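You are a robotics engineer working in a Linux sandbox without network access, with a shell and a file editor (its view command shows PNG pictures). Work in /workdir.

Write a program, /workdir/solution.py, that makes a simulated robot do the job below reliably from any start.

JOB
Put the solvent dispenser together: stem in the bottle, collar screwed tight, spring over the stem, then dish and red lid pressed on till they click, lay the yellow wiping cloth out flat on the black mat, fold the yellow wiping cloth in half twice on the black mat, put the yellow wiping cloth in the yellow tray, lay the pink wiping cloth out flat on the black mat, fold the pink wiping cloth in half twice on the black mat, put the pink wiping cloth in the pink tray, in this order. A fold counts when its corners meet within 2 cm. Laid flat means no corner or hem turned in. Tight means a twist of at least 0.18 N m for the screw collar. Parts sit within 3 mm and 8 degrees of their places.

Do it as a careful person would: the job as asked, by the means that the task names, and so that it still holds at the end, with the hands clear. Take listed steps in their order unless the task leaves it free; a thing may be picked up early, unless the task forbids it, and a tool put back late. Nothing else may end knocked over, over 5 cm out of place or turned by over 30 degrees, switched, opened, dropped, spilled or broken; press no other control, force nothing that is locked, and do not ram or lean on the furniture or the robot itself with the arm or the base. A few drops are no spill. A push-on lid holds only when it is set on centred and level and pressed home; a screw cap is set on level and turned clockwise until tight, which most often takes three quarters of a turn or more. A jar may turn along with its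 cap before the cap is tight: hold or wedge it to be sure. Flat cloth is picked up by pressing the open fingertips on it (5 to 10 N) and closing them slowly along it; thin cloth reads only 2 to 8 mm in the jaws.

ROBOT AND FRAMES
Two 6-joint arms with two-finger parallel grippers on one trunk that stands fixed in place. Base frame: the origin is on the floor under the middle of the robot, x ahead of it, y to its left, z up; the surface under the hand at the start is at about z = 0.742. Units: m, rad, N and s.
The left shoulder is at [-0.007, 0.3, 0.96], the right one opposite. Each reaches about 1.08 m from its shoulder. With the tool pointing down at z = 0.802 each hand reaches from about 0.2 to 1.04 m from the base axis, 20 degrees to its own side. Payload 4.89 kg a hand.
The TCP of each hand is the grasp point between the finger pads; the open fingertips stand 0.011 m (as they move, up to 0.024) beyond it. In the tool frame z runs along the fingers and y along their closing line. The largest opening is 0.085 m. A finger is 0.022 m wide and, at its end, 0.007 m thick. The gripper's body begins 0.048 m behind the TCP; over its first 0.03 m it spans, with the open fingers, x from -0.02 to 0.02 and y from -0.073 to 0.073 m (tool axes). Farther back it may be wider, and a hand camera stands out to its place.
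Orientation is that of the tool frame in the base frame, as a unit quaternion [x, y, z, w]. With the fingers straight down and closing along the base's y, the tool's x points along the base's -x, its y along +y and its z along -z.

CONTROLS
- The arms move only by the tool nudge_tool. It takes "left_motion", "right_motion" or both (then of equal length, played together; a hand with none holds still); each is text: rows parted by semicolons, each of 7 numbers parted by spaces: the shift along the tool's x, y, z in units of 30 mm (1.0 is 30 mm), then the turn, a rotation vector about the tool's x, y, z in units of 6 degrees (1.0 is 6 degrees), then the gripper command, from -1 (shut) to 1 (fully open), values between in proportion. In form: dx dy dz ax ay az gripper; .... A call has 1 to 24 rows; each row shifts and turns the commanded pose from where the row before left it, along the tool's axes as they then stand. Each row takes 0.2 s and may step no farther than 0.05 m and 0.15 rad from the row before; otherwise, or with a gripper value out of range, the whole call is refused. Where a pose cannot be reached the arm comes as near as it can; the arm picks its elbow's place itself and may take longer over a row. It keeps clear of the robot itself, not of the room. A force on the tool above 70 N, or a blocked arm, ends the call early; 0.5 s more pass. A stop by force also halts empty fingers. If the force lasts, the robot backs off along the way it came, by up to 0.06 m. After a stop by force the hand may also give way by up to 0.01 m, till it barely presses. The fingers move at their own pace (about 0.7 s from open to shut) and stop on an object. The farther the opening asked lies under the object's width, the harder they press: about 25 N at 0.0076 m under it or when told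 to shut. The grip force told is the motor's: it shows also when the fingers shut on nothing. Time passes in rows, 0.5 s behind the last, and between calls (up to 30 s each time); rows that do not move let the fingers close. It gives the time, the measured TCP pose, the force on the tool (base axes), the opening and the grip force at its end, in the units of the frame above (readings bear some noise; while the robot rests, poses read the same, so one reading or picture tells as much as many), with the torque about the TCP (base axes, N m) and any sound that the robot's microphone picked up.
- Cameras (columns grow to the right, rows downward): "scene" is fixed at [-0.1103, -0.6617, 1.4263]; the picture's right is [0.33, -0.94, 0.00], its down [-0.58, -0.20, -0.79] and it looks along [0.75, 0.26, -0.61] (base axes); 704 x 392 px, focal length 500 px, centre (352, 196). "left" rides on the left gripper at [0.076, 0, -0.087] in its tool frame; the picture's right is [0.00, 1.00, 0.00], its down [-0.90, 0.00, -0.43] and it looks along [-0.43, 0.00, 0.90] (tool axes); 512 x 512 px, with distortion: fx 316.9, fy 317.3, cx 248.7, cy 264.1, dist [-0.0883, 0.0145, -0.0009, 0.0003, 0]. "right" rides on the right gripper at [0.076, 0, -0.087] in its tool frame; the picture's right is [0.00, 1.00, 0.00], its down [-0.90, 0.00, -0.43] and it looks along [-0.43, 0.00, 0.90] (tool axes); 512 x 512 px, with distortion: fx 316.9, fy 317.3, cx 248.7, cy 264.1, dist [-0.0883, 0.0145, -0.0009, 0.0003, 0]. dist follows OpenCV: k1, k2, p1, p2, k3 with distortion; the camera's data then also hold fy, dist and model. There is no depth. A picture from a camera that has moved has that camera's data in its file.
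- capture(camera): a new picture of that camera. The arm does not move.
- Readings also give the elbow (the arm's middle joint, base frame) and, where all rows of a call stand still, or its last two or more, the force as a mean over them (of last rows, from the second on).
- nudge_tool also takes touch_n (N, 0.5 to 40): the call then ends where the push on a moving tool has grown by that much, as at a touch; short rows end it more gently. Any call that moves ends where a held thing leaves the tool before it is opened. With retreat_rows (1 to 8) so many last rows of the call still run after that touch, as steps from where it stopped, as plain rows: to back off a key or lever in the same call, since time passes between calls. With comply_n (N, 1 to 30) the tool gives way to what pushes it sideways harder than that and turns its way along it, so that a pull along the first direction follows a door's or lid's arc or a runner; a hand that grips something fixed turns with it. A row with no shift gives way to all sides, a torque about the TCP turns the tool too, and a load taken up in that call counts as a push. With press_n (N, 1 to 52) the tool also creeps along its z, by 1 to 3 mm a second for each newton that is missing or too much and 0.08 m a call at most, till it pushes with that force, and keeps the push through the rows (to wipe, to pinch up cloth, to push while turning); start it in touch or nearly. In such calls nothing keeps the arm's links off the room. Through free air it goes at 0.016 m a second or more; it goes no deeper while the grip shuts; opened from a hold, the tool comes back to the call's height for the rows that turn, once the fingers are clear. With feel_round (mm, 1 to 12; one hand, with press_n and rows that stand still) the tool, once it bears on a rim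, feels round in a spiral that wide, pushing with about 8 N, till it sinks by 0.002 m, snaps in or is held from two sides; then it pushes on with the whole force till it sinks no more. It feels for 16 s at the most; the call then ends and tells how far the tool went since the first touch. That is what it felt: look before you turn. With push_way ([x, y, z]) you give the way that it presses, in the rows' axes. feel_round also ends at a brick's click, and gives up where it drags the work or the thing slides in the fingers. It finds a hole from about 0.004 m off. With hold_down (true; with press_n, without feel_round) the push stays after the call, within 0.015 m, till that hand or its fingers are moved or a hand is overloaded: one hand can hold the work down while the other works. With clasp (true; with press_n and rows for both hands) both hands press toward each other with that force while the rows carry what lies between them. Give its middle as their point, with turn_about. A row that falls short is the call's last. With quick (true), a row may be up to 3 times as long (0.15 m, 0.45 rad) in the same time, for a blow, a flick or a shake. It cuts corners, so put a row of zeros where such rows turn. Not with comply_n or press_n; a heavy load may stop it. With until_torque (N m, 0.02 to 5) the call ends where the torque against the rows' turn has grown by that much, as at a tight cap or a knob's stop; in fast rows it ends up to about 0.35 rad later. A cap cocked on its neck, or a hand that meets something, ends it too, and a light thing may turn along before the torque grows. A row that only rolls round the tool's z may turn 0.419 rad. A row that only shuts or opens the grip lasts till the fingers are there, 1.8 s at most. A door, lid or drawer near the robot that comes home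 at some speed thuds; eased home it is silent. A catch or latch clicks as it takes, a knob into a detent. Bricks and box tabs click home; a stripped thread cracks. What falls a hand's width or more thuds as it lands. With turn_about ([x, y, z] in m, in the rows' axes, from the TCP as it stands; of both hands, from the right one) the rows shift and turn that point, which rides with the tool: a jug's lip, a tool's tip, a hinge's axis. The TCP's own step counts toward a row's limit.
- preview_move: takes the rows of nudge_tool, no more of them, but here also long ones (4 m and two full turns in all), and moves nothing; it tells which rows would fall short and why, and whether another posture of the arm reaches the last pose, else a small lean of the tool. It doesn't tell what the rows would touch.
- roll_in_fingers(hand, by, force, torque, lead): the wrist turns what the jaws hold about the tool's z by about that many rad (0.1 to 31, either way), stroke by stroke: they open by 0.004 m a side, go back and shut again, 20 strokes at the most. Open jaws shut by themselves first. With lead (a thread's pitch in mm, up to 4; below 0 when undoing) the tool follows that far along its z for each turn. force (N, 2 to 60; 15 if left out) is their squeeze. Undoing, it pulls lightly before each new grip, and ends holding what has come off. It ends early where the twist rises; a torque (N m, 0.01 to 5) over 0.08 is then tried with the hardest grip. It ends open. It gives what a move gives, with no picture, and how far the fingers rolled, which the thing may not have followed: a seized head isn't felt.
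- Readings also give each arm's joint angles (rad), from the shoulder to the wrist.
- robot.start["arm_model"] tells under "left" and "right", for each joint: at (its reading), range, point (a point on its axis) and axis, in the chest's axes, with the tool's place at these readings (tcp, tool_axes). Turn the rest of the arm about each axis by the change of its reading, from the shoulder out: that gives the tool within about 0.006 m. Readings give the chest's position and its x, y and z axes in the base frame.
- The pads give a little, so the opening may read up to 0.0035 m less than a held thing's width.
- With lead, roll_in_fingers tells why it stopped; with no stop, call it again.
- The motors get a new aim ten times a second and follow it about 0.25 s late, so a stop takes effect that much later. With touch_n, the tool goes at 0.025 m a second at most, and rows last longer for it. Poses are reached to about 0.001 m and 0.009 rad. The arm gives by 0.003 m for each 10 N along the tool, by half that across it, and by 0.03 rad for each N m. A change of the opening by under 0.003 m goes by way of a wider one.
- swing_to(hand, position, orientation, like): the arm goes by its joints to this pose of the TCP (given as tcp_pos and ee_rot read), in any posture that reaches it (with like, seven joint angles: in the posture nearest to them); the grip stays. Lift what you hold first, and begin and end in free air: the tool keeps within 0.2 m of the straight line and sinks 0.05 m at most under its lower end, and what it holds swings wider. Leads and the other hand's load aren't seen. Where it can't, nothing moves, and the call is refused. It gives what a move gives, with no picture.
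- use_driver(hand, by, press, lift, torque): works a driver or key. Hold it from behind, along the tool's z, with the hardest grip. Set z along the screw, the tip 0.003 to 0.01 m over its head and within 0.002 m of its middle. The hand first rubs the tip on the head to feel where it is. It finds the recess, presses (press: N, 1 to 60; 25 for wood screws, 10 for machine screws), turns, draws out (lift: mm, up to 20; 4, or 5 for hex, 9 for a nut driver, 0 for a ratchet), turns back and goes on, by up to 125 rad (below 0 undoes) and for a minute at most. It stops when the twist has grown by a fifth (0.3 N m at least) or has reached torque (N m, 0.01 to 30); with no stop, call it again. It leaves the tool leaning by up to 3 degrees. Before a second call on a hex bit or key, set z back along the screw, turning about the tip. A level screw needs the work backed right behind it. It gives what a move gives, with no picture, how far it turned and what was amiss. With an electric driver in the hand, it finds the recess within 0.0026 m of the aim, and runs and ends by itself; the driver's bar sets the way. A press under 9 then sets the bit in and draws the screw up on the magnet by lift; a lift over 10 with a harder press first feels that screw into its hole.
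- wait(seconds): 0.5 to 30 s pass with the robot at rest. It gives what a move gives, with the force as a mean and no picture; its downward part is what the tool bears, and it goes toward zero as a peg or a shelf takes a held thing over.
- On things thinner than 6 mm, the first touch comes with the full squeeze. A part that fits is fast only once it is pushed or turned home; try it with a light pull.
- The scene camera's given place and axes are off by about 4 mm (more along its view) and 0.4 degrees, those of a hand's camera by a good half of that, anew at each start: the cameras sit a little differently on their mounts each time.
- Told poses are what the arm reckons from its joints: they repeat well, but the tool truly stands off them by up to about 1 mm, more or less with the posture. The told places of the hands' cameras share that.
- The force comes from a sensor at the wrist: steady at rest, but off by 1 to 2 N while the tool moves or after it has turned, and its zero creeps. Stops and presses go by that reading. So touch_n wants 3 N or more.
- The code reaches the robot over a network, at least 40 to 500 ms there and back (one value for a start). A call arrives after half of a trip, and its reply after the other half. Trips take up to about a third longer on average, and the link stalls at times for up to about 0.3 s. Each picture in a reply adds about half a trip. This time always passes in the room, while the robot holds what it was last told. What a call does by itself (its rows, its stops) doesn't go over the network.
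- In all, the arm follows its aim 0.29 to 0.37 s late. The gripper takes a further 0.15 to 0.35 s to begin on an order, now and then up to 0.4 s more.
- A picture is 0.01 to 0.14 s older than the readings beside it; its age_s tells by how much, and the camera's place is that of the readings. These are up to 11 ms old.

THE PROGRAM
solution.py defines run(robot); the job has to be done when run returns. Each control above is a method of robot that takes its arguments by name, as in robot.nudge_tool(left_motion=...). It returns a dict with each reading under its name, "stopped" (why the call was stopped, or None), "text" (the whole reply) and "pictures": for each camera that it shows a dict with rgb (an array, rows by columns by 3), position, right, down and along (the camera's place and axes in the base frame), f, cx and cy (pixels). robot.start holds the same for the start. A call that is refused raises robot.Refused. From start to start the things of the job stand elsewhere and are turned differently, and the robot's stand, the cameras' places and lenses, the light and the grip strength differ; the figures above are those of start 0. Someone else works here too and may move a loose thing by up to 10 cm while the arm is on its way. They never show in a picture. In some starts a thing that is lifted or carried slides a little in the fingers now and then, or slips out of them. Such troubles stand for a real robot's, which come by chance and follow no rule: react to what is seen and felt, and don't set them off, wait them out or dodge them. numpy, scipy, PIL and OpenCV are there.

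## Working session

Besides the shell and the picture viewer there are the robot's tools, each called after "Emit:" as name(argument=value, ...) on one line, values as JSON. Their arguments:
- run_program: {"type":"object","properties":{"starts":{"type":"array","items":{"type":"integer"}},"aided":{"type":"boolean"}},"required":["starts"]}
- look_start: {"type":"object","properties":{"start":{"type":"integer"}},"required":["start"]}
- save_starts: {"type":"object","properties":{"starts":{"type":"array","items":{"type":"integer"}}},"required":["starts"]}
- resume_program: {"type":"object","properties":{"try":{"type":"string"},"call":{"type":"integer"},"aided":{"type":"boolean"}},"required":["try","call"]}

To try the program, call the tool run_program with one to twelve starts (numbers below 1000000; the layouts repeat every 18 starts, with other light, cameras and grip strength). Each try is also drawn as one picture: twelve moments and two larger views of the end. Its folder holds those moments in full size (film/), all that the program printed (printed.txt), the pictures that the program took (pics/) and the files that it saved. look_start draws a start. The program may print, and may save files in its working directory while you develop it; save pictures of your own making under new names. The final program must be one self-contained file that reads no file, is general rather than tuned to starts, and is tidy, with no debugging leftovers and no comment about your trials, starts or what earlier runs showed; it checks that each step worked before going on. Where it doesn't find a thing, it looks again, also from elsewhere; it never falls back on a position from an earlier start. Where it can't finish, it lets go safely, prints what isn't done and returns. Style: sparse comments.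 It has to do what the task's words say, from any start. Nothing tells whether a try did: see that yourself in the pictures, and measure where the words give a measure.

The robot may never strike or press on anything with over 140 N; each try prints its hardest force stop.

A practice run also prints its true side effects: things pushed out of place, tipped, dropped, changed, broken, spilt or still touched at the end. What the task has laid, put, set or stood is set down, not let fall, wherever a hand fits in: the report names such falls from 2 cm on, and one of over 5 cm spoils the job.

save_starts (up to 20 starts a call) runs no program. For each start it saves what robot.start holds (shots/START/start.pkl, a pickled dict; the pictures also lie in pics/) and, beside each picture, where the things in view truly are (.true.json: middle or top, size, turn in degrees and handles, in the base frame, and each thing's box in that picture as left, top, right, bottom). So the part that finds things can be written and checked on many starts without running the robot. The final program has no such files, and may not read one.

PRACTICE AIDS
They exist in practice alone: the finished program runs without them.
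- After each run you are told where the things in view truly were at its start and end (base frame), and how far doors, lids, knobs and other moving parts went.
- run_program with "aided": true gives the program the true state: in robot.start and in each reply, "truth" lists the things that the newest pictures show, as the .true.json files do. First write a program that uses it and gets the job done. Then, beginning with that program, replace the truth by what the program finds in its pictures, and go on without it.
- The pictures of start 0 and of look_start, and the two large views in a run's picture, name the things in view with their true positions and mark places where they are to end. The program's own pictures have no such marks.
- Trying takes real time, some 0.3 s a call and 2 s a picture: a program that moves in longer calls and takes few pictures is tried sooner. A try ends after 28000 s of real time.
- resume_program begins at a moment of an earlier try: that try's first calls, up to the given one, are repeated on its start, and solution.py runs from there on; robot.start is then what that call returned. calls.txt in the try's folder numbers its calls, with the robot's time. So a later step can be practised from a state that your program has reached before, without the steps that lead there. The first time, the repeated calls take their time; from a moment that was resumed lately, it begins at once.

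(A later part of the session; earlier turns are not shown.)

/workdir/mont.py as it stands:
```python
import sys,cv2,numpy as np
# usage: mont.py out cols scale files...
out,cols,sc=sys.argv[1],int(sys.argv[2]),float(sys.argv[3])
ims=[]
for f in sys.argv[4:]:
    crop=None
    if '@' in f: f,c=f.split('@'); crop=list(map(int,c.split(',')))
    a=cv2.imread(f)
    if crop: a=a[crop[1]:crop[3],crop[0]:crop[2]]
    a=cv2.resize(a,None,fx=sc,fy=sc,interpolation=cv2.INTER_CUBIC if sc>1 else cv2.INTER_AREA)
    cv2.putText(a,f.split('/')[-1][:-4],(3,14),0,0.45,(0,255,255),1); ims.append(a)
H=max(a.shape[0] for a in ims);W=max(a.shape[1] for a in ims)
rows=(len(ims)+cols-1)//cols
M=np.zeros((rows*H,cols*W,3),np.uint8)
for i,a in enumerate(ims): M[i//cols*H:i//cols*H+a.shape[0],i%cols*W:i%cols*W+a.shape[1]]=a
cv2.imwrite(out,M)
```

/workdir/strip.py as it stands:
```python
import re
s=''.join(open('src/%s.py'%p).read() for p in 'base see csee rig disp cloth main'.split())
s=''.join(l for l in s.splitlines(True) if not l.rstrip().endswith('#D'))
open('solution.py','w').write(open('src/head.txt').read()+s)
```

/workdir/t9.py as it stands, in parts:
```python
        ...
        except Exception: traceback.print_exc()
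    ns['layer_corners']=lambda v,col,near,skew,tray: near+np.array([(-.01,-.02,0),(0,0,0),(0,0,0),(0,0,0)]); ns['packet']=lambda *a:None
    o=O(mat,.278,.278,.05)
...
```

Emit:
run_program(starts=[1067,1059,1057,1056,1054], aided=true)

```text
start 1067: the program ran to its end; ended at 27 s after 16 calls; force stops 0; side effects: none; picture: runs/050_start1067/film.png
truly, at the start (base frame, m): pump stem middle [0.905, -0.317, 0.751], turned 11.0 degrees; bronze spring middle [1.008, -0.358, 0.748], turned -126.0 degrees; screw collar middle [0.597, -0.391, 0.751], turned 171.0 degrees; steel dish middle [0.951, -0.497, 0.749], turned -122.0 degrees; red dust lid middle [0.87, -0.131, 0.748], turned 137.0 degrees; yellow wiping cloth middle [0.563, -0.063, 0.756], its own corners [[0.515, 0.022, 0.746], [0.502, -0.079, 0.741], [0.51, -0.123, 0.749], [0.693, -0.013, 0.741]], 34% lying open; black mat top [0.6, -0.335, 0.742], turned -90.0 degrees; yellow tray top [0.525, -0.622, 0.744], turned -96.0 degrees; pink wiping cloth middle [0.842, -0.015, 0.757], its own corners [[0.829, -0.017, 0.741], [0.853, -0.114, 0.756], [0.887, -0.075, 0.749], [0.899, 0.071, 0.741]], 35% lying open; pink tray top [0.754, -0.616, 0.744], turned -91.0 degrees; brass thumb nut middle [0.545, 0.167, 0.748], turned -90.0 degrees; brass thumb nut middle [0.607, 0.167, 0.748], turned -90.0 degrees; mist hood middle [0.545, 0.228, 0.765], turned -90.0 degrees; mist hood middle [0.607, 0.228, 0.765], turned -90.0 degrees; yellow tray middle [0.525, -0.622, 0.755], turned -96.0 degrees; red link plug middle [0.67, 0.23, 0.752], turned -90.0 degrees
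truly, at the end (base frame, m): pump stem middle [0.905, -0.317, 0.751], turned 11.0 degrees; bronze spring middle [1.008, -0.358, 0.748], turned -126.0 degrees; screw collar middle [0.597, -0.391, 0.751], turned 171.0 degrees; steel dish middle [0.951, -0.497, 0.749], turned -122.0 degrees; red dust lid middle [0.87, -0.131, 0.748], turned 137.0 degrees; yellow wiping cloth middle [0.563, -0.063, 0.756], its own corners [[0.515, 0.022, 0.746], [0.502, -0.079, 0.741], [0.51, -0.123, 0.749], [0.693, -0.013, 0.741]], 34% lying open; black mat top [0.6, -0.335, 0.742], turned -90.0 degrees; yellow tray top [0.525, -0.622, 0.744], turned -96.0 degrees; pink wiping cloth middle [0.842, -0.015, 0.757], its own corners [[0.829, -0.017, 0.741], [0.853, -0.114, 0.756], [0.887, -0.075, 0.749], [0.899, 0.071, 0.741]], 35% lying open; pink tray top [0.754, -0.616, 0.744], turned -91.0 degrees; mist hood middle [0.545, 0.29, 0.765], turned -90.0 degrees; mist hood middle [0.607, 0.29, 0.765], turned -90.0 degrees; mist hood middle [0.545, 0.228, 0.765], turned -90.0 degrees; mist hood middle [0.607, 0.228, 0.765], turned -90.0 degrees; brass thumb nut middle [0.545, 0.167, 0.748], turned -90.0 degrees; red link plug middle [0.67, 0.23, 0.752], turned -90.0 degrees

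start 1059: the program ran to its end; ended at 25 s after 14 calls; force stops 0; side effects: none; picture: runs/050_start1059/film.png
truly, at the start (base frame, m): pump stem middle [0.95, -0.528, 0.751], turned 20.0 degrees; bronze spring middle [0.947, -0.264, 0.748], turned 61.0 degrees; screw collar middle [0.701, -0.339, 0.751], turned -132.0 degrees; steel dish middle [0.968, -0.388, 0.749], turned 108.0 degrees; red dust lid middle [0.938, -0.144, 0.748], turned 168.0 degrees; yellow wiping cloth middle [0.583, -0.073, 0.759], its own corners [[0.542, 0.02, 0.743], [0.521, -0.088, 0.741], [0.52, -0.124, 0.744], [0.708, -0.033, 0.741]], 31% lying open; black mat top [0.65, -0.385, 0.742], turned -90.0 degrees; yellow tray top [0.585, -0.675, 0.744], turned -90.0 degrees; pink wiping cloth middle [0.84, -0.13, 0.76], its own corners [[0.828, -0.137, 0.741], [0.889, -0.222, 0.754], [0.812, -0.146, 0.797], [0.873, -0.043, 0.741]], 26% lying open; pink tray top [0.8, -0.675, 0.744], turned -90.0 degrees; mist hood middle [0.595, 0.178, 0.765], turned -90.0 degrees; brass thumb nut middle [0.595, 0.117, 0.748], turned -90.0 degrees; mist hood middle [0.657, 0.178, 0.765], turned -90.0 degrees; brass thumb nut middle [0.657, 0.117, 0.748], turned -90.0 degrees; mist hood middle [0.595, 0.24, 0.765], turned -90.0 degrees; mist hood middle [0.657, 0.24, 0.765], turned -90.0 degrees
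truly, at the end (base frame, m): pump stem middle [0.95, -0.528, 0.751], turned 20.0 degrees; bronze spring middle [0.947, -0.264, 0.748], turned 61.0 degrees; screw collar middle [0.701, -0.339, 0.751], turned -132.0 degrees; steel dish middle [0.968, -0.388, 0.749], turned 108.0 degrees; red dust lid middle [0.938, -0.144, 0.748], turned 168.0 degrees; yellow wiping cloth middle [0.583, -0.073, 0.759], its own corners [[0.542, 0.02, 0.743], [0.521, -0.088, 0.741], [0.52, -0.124, 0.744], [0.708, -0.033, 0.741]], 31% lying open; black mat top [0.65, -0.385, 0.742], turned -90.0 degrees; yellow tray top [0.585, -0.675, 0.744], turned -90.0 degrees; pink wiping cloth middle [0.84, -0.13, 0.76], its own corners [[0.828, -0.137, 0.741], [0.889, -0.222, 0.754], [0.812, -0.146, 0.797], [0.873, -0.043, 0.741]], 26% lying open; pink tray top [0.8, -0.675, 0.744], turned -90.0 degrees; mist hood middle [0.595, 0.24, 0.765], turned -90.0 degrees; mist hood middle [0.595, 0.178, 0.765], turned -90.0 degrees; mist hood middle [0.657, 0.24, 0.765], turned -90.0 degrees; mist hood middle [0.657, 0.178, 0.765], turned -90.0 degrees; brass thumb nut middle [0.595, 0.117, 0.748], turned -90.0 degrees; brass thumb nut middle [0.657, 0.117, 0.748], turned -90.0 degrees

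start 1057: the program ran to its end; ended at 26 s after 16 calls; force stops 0; side effects: none; picture: runs/050_start1057/film.png
truly, at the start (base frame, m): pump stem middle [0.886, -0.233, 0.751], turned 169.0 degrees; bronze spring middle [0.777, -0.287, 0.748], turned -23.0 degrees; screw collar middle [0.829, -0.593, 0.749], turned -56.0 degrees; steel dish middle [0.874, -0.338, 0.749], turned 174.0 degrees; red dust lid middle [0.926, -0.456, 0.748], turned 153.0 degrees; yellow wiping cloth middle [0.513, -0.213, 0.756], its own corners [[0.465, -0.128, 0.746], [0.452, -0.229, 0.741], [0.46, -0.273, 0.749], [0.643, -0.163, 0.741]], 34% lying open; black mat top [0.55, -0.485, 0.742], turned -90.0 degrees; yellow tray top [0.485, -0.771, 0.744], turned -93.0 degrees; pink wiping cloth middle [0.765, -0.183, 0.762], its own corners [[0.783, -0.186, 0.746], [0.797, -0.268, 0.764], [0.741, -0.188, 0.799], [0.791, -0.073, 0.741]], 27% lying open; pink tray top [0.731, -0.778, 0.744], turned -83.0 degrees; brass thumb nut middle [0.495, 0.017, 0.748], turned -90.0 degrees; mist hood middle [0.495, 0.078, 0.765], turned -90.0 degrees; brass thumb nut middle [0.557, 0.017, 0.748], turned -90.0 degrees; mist hood middle [0.557, 0.078, 0.765], turned -90.0 degrees; mist hood middle [0.495, 0.14, 0.765], turned -90.0 degrees; mist hood middle [0.557, 0.14, 0.765], turned -90.0 degrees
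truly, at the end (base frame, m): pump stem middle [0.886, -0.233, 0.751], turned 169.0 degrees; bronze spring middle [0.777, -0.287, 0.748], turned -23.0 degrees; screw collar middle [0.829, -0.593, 0.749], turned -56.0 degrees; steel dish middle [0.874, -0.338, 0.749], turned 174.0 degrees; red dust lid middle [0.926, -0.456, 0.748], turned 153.0 degrees; yellow wiping cloth middle [0.513, -0.213, 0.756], its own corners [[0.465, -0.128, 0.746], [0.452, -0.229, 0.741], [0.46, -0.273, 0.749], [0.643, -0.163, 0.741]], 34% lying open; black mat top [0.55, -0.485, 0.742], turned -90.0 degrees; yellow tray top [0.485, -0.771, 0.744], turned -93.0 degrees; pink wiping cloth middle [0.765, -0.183, 0.762], its own corners [[0.783, -0.186, 0.746], [0.797, -0.268, 0.764], [0.741, -0.188, 0.799], [0.791, -0.073, 0.741]], 27% lying open; mist hood middle [0.495, 0.14, 0.765], turned -90.0 degrees; mist hood middle [0.557, 0.14, 0.765], turned -90.0 degrees; mist hood middle [0.495, 0.078, 0.765], turned -90.0 degrees; mist hood middle [0.557, 0.078, 0.765], turned -90.0 degrees; brass thumb nut middle [0.495, 0.017, 0.748], turned -90.0 degrees; red link plug middle [0.62, 0.08, 0.752], turned -90.0 degrees; brass thumb nut middle [0.557, 0.017, 0.748], turned -90.0 degrees

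start 1056: the program ran to its end; ended at 31 s after 18 calls; force stops 0; side effects: none; picture: runs/050_start1056/film.png
truly, at the start (base frame, m): pump stem middle [0.806, -0.478, 0.751], turned 121.0 degrees; bronze spring middle [0.92, -0.534, 0.748], turned 40.0 degrees; screw collar middle [0.628, -0.343, 0.751], turned -56.0 degrees; steel dish middle [0.612, -0.486, 0.751], turned -76.0 degrees; red dust lid middle [0.712, -0.364, 0.75], turned -106.0 degrees; yellow wiping cloth middle [0.459, -0.08, 0.754], its own corners [[0.452, 0.01, 0.741], [0.397, -0.068, 0.741], [0.378, -0.126, 0.741], [0.603, -0.094, 0.741]], 37% lying open; black mat top [0.55, -0.385, 0.742], turned -90.0 degrees; yellow tray top [0.484, -0.671, 0.744], turned -86.0 degrees; pink wiping cloth middle [0.749, -0.081, 0.758], its own corners [[0.754, -0.092, 0.741], [0.725, -0.173, 0.778], [0.752, -0.132, 0.781], [0.82, -0.001, 0.741]], 29% lying open; pink tray top [0.753, -0.684, 0.744], turned -84.0 degrees; brass thumb nut middle [0.557, 0.117, 0.748], turned -90.0 degrees; yellow tray middle [0.484, -0.671, 0.755], turned -86.0 degrees; brass thumb nut middle [0.495, 0.117, 0.748], turned -90.0 degrees; mist hood middle [0.557, 0.178, 0.765], turned -90.0 degrees; mist hood middle [0.495, 0.178, 0.765], turned -90.0 degrees; blue battery cell middle [0.7, 0.114, 0.753], turned -90.0 degrees
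truly, at the end (base frame, m): pump stem middle [0.806, -0.478, 0.751], turned 121.0 degrees; bronze spring middle [0.92, -0.534, 0.748], turned 40.0 degrees; screw collar middle [0.628, -0.343, 0.751], turned -56.0 degrees; steel dish middle [0.612, -0.486, 0.751], turned -76.0 degrees; red dust lid middle [0.712, -0.364, 0.75], turned -106.0 degrees; yellow wiping cloth middle [0.459, -0.08, 0.754], its own corners [[0.452, 0.01, 0.741], [0.397, -0.068, 0.741], [0.378, -0.126, 0.741], [0.603, -0.094, 0.741]], 37% lying open; black mat top [0.55, -0.385, 0.742], turned -90.0 degrees; yellow tray top [0.484, -0.671, 0.744], turned -86.0 degrees; pink wiping cloth middle [0.749, -0.081, 0.758], its own corners [[0.754, -0.092, 0.741], [0.725, -0.173, 0.778], [0.752, -0.132, 0.781], [0.82, -0.001, 0.741]], 29% lying open; mist hood middle [0.495, 0.24, 0.765], turned -90.0 degrees; mist hood middle [0.557, 0.24, 0.765], turned -90.0 degrees; mist hood middle [0.495, 0.178, 0.765], turned -90.0 degrees; mist hood middle [0.557, 0.178, 0.765], turned -90.0 degrees; brass thumb nut middle [0.495, 0.117, 0.748], turned -90.0 degrees; red link plug middle [0.62, 0.18, 0.752], turned -90.0 degrees; brass thumb nut middle [0.557, 0.117, 0.748], turned -90.0 degrees

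start 1054: the program ran to its end; ended at 32 s after 18 calls; force stops 0; side effects: none; picture: runs/050_start1054/film.png
truly, at the start (base frame, m): pump stem middle [0.966, -0.237, 0.751], turned -5.0 degrees; bronze spring middle [0.997, -0.451, 0.748], turned -10.0 degrees; screw collar middle [0.945, -0.2, 0.749], turned 54.0 degrees; steel dish middle [0.884, -0.457, 0.749], turned -89.0 degrees; red dust lid middle [0.708, -0.404, 0.75], turned 123.0 degrees; yellow wiping cloth middle [0.512, -0.038, 0.755], its own corners [[0.474, 0.043, 0.746], [0.449, -0.056, 0.741], [0.458, -0.102, 0.746], [0.631, -0.005, 0.741]], 32% lying open; black mat top [0.6, -0.335, 0.742], turned -90.0 degrees; yellow tray top [0.535, -0.625, 0.744], turned -90.0 degrees; pink wiping cloth middle [0.814, 0.007, 0.757], its own corners [[0.823, -0.005, 0.741], [0.803, -0.102, 0.759], [0.785, 0.02, 0.788], [0.859, 0.104, 0.741]], 30% lying open; pink tray top [0.765, -0.632, 0.744], turned -90.0 degrees; brass thumb nut middle [0.545, 0.167, 0.748], turned -90.0 degrees; mist hood middle [0.545, 0.228, 0.765], turned -90.0 degrees; yellow tray middle [0.535, -0.625, 0.755], turned -90.0 degrees; brass thumb nut middle [0.607, 0.167, 0.748], turned -90.0 degrees; mist hood middle [0.607, 0.228, 0.765], turned -90.0 degrees; dispenser bottle middle [0.84, -0.335, 0.786], turned -90.0 degrees
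truly, at the end (base frame, m): pump stem middle [0.966, -0.237, 0.751], turned -5.0 degrees; bronze spring middle [0.997, -0.451, 0.748], turned -10.0 degrees; screw collar middle [0.945, -0.2, 0.749], turned 54.0 degrees; steel dish middle [0.884, -0.457, 0.749], turned -89.0 degrees; red dust lid middle [0.708, -0.404, 0.75], turned 123.0 degrees; yellow wiping cloth middle [0.512, -0.038, 0.755], its own corners [[0.474, 0.043, 0.746], [0.449, -0.056, 0.741], [0.458, -0.102, 0.746], [0.631, -0.005, 0.741]], 32% lying open; black mat top [0.6, -0.335, 0.742], turned -90.0 degrees; yellow tray top [0.535, -0.625, 0.744], turned -90.0 degrees; pink wiping cloth middle [0.814, 0.007, 0.757], its own corners [[0.823, -0.005, 0.741], [0.803, -0.102, 0.759], [0.785, 0.02, 0.788], [0.859, 0.104, 0.741]], 30% lying open; pink tray top [0.765, -0.632, 0.744], turned -90.0 degrees; mist hood middle [0.545, 0.29, 0.765], turned -90.0 degrees; mist hood middle [0.607, 0.29, 0.765], turned -90.0 degrees; mist hood middle [0.545, 0.228, 0.765], turned -90.0 degrees; mist hood middle [0.607, 0.228, 0.765], turned -90.0 degrees; brass thumb nut middle [0.545, 0.167, 0.748], turned -90.0 degrees; red link plug middle [0.67, 0.23, 0.752], turned -90.0 degrees
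```

```bash
cd /workdir; for r in runs/050*; do echo $r; cut -c1-170 $r/log.txt | grep -v "^  T"; done; python3 mont.py tmp/a.png 5 0.5 $(for r in runs/050*; do ls $r/v*heap.png | sort -V | tail -1; done)
```

```text
runs/050_start1054
yellow tray [0.533, -0.6271, 0.744] 0 [0.535, -0.625, 0.744]
yellow cloth [0.5229, -0.0348, 0.745] True 0.3073
  pinch [0.4687, -0.0028, 0.745] [-0.8191, 0.0, 0.0]
  pinch [0.5082, -0.0825, 0.745] [-1.3321, 0.0, 0.0]
pink tray [0.7626, -0.6346, 0.744] 0 [0.765, -0.632, 0.744]
pink cloth [0.817, 0.0075, 0.745] True 0.2765
  pinch [0.8396, 0.0775, 0.745] [1.3379, 0.0524, 0.0]
  pinch [0.814, -0.0559, 0.745] [1.4282, 0.0, 0.0]
runs/050_start1056
yellow tray [0.4855, -0.6686, 0.744] 4 [0.484, -0.671, 0.744]
yellow cloth [0.4789, -0.0853, 0.745] True 0.3406
  pinch [0.4319, -0.0261, 0.745] [-1.2395, 0.0, 0.0]
  pinch [0.5502, -0.0922, 0.745] [-0.0223, 0.0, 0.0]
pink tray [0.7547, -0.6815, 0.744] 6 [0.753, -0.684, 0.744]
pink cloth [0.7622, -0.0707, 0.745] True 0.28
  pinch [0.7987, -0.0164, 0.745] [1.0873, 0.0, 0.0]
  pinch [0.7403, -0.1285, 0.745] [1.495, 0.0, 0.0]
runs/050_start1057
yellow tray [0.4868, -0.773, 0.744] -3 [0.485, -0.771, 0.744]
yellow cloth [0.5355, -0.2172, 0.745] True 0.32
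  pinch [0.4713, -0.1769, 0.745] [-0.7291, 0.0, 0.0]
  pinch [0.6032, -0.1988, 0.745] [0.6872, 0.0, 0.0]
pink tray [0.733, -0.7801, 0.744] 7 [0.731, -0.778, 0.744]
pink cloth [0.7682, -0.1699, 0.745] True 0.2513
  pinch [0.7808, -0.1055, 0.745] [-1.5373, 0.0, 0.0]
  pinch [0.7828, -0.1149, 0.745] [0.1887, 0.0, 0.0]
runs/050_start1059
yellow tray [0.5855, -0.6748, 0.744] 0 [0.585, -0.675, 0.744]
yellow cloth [0.6004, -0.0729, 0.745] True 0.3001
  pinch [0.529, -0.0298, 0.745] [1.3963, 0.0, 0.0]
  pinch [0.6617, -0.0575, 0.745] [0.4909, 0.0, 0.0]
pink tray [0.7992, -0.6748, 0.744] 0 [0.8, -0.675, 0.744]
pink cloth [0.8453, -0.1305, 0.745] True 0.2532
  pinch [0.8588, -0.0741, 0.745] [1.3705, 0.0, 0.0]
  pinch [0.8621, -0.1822, 0.745] [-0.9623, 0.0, 0.0]
runs/050_start1067
yellow tray [0.5261, -0.6257, 0.744] -7 [0.525, -0.622, 0.744]
yellow cloth [0.5837, -0.0702, 0.745] True 0.322
  pinch [0.5193, -0.0297, 0.745] [-0.7296, 0.0, 0.0]
  pinch [0.6517, -0.0513, 0.745] [0.6725, 0.0, 0.0]
pink tray [0.7532, -0.619, 0.744] -1 [0.754, -0.616, 0.744]
pink cloth [0.8552, -0.0052, 0.745] True 0.3302
  pinch [0.849, -0.0697, 0.745] [-1.4098, 0.0, 0.0]
  pinch [0.879, 0.0537, 0.745] [1.1401, 0.1571, -0.0]
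```

View /workdir/tmp/a.png

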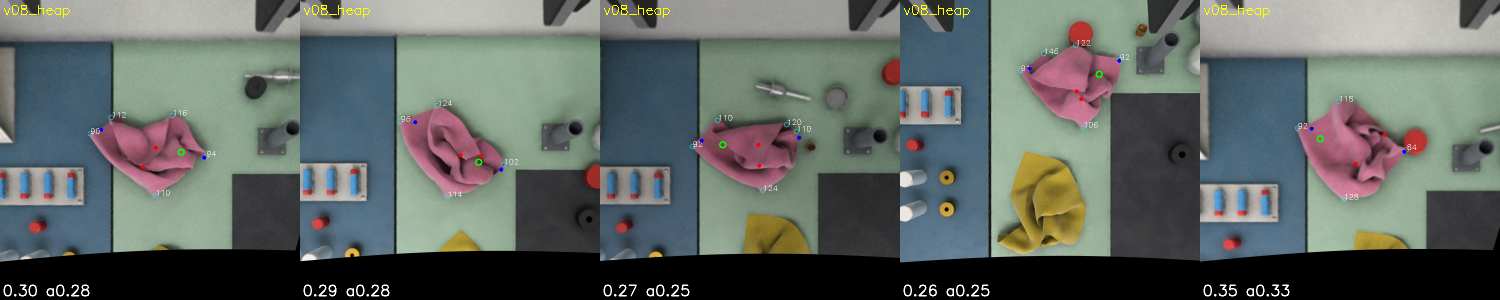

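```bash
cd /workdir && python3 strip.py && cp solution.py sol_final1.py && sed -e "s/^ns=src(.*); globals/ns={}; exec(open('\/workdir\/solution.py').read(),ns); globals/" -e "s/(-.01,-.02,0)/(-.003,-.006,0)/" t9.py > t12.py && python3 t12.py 2>&1 | cut -c1-110 | grep -v "^ \[" ; grep -c "" solution.py; grep -n "#\|print(\|open(" solution.py; tail -32 solution.py
```

```text
relay -> True
relay -> True
f1 -> <__main__.O object at 0x7efca02a6710>
f2 -> <__main__.O object at 0x7efca02a1e00>
settle -> <__main__.O object at 0x7efca0018050>
meet -> [[ 0.66293959 -0.3381133   0.742     ]
stow -> None
pick -> True
down -> None
[0.45 0.15 1.  ] [ 0.5  -0.7   1.05]
relay -> True
relay -> True
f1 -> <__main__.O object at 0x7efc9ffe7450>
f2 TROUBLE the edge of the yellow cloth was not caught
settle -> <__main__.O object at 0x7efc9ff86c90>
meet -> [[ 0.56293959 -0.1881133   0.742     ]
stow -> None
pick -> True
down -> None
[0.45 0.15 1.  ] [ 0.5  -0.7   1.05]
relay -> True
relay -> True
f1 -> <__main__.O object at 0x7efc9ffed650>
f2 -> <__main__.O object at 0x7efc9ff9b390>
settle -> <__main__.O object at 0x7efc9fdf3dd0>
meet -> [[ 0.56293959 -0.3381133   0.742     ]
stow -> None
pick -> True
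down -> None
[0.45 0.15 1.  ] [ 0.5  -0.7   1.05]
1778
1100:        # The push holds the bottle on the table, so that it does not turn along.
1774:        print("Not done: %s, because %s." % (", ".join(todo), why))
1778:        print("The hands are not clear, because %s." % why)
                return self.stow(self.fold_along(self.fold_across(self.lay_flat(outline))))
            except Trouble as trouble:
                why = trouble
                self.set_down()
                self.rig.check_time()
        raise why


def clear_hands(rig):
    """Opens the hands and takes them up and away from the work."""
    for hand in HANDS:
        p, R = rig.pose(hand)
        rig.grip(hand, min(GAP_MAX, rig.gap(hand) + 0.03))
        rig.move(hand, rig.leaning(hand, at(p, max(p[2], 0.96)), R, rig.gap(hand)), PARK[hand])


def run(robot):
    rig = Rig(robot)
    todo = ["the dispenser", "the yellow cloth", "the pink cloth"]
    try:
        dispenser = Dispenser(rig, find_the_mat(rig))
        dispenser.assemble()
        todo.pop(0)
        for colour in ("yellow", "pink"):
            Cloth(rig, dispenser.mat, colour, dispenser.towers()).put_away()
            todo.pop(0)
    except Trouble as why:
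        print("Not done: %s, because %s." % (", ".join(todo), why))
    try:
        clear_hands(rig)
    except Trouble as why:
        print("The hands are not clear, because %s." % why)
```

```bash
cd /workdir && wc -l solution.py && cmp solution.py sol_final1.py && grep -n "TIME_LIMIT" solution.py
```

```text
1778 solution.py
16:TIME_LIMIT = 3000
677:        if self.now["time_s"] > TIME_LIMIT:
```

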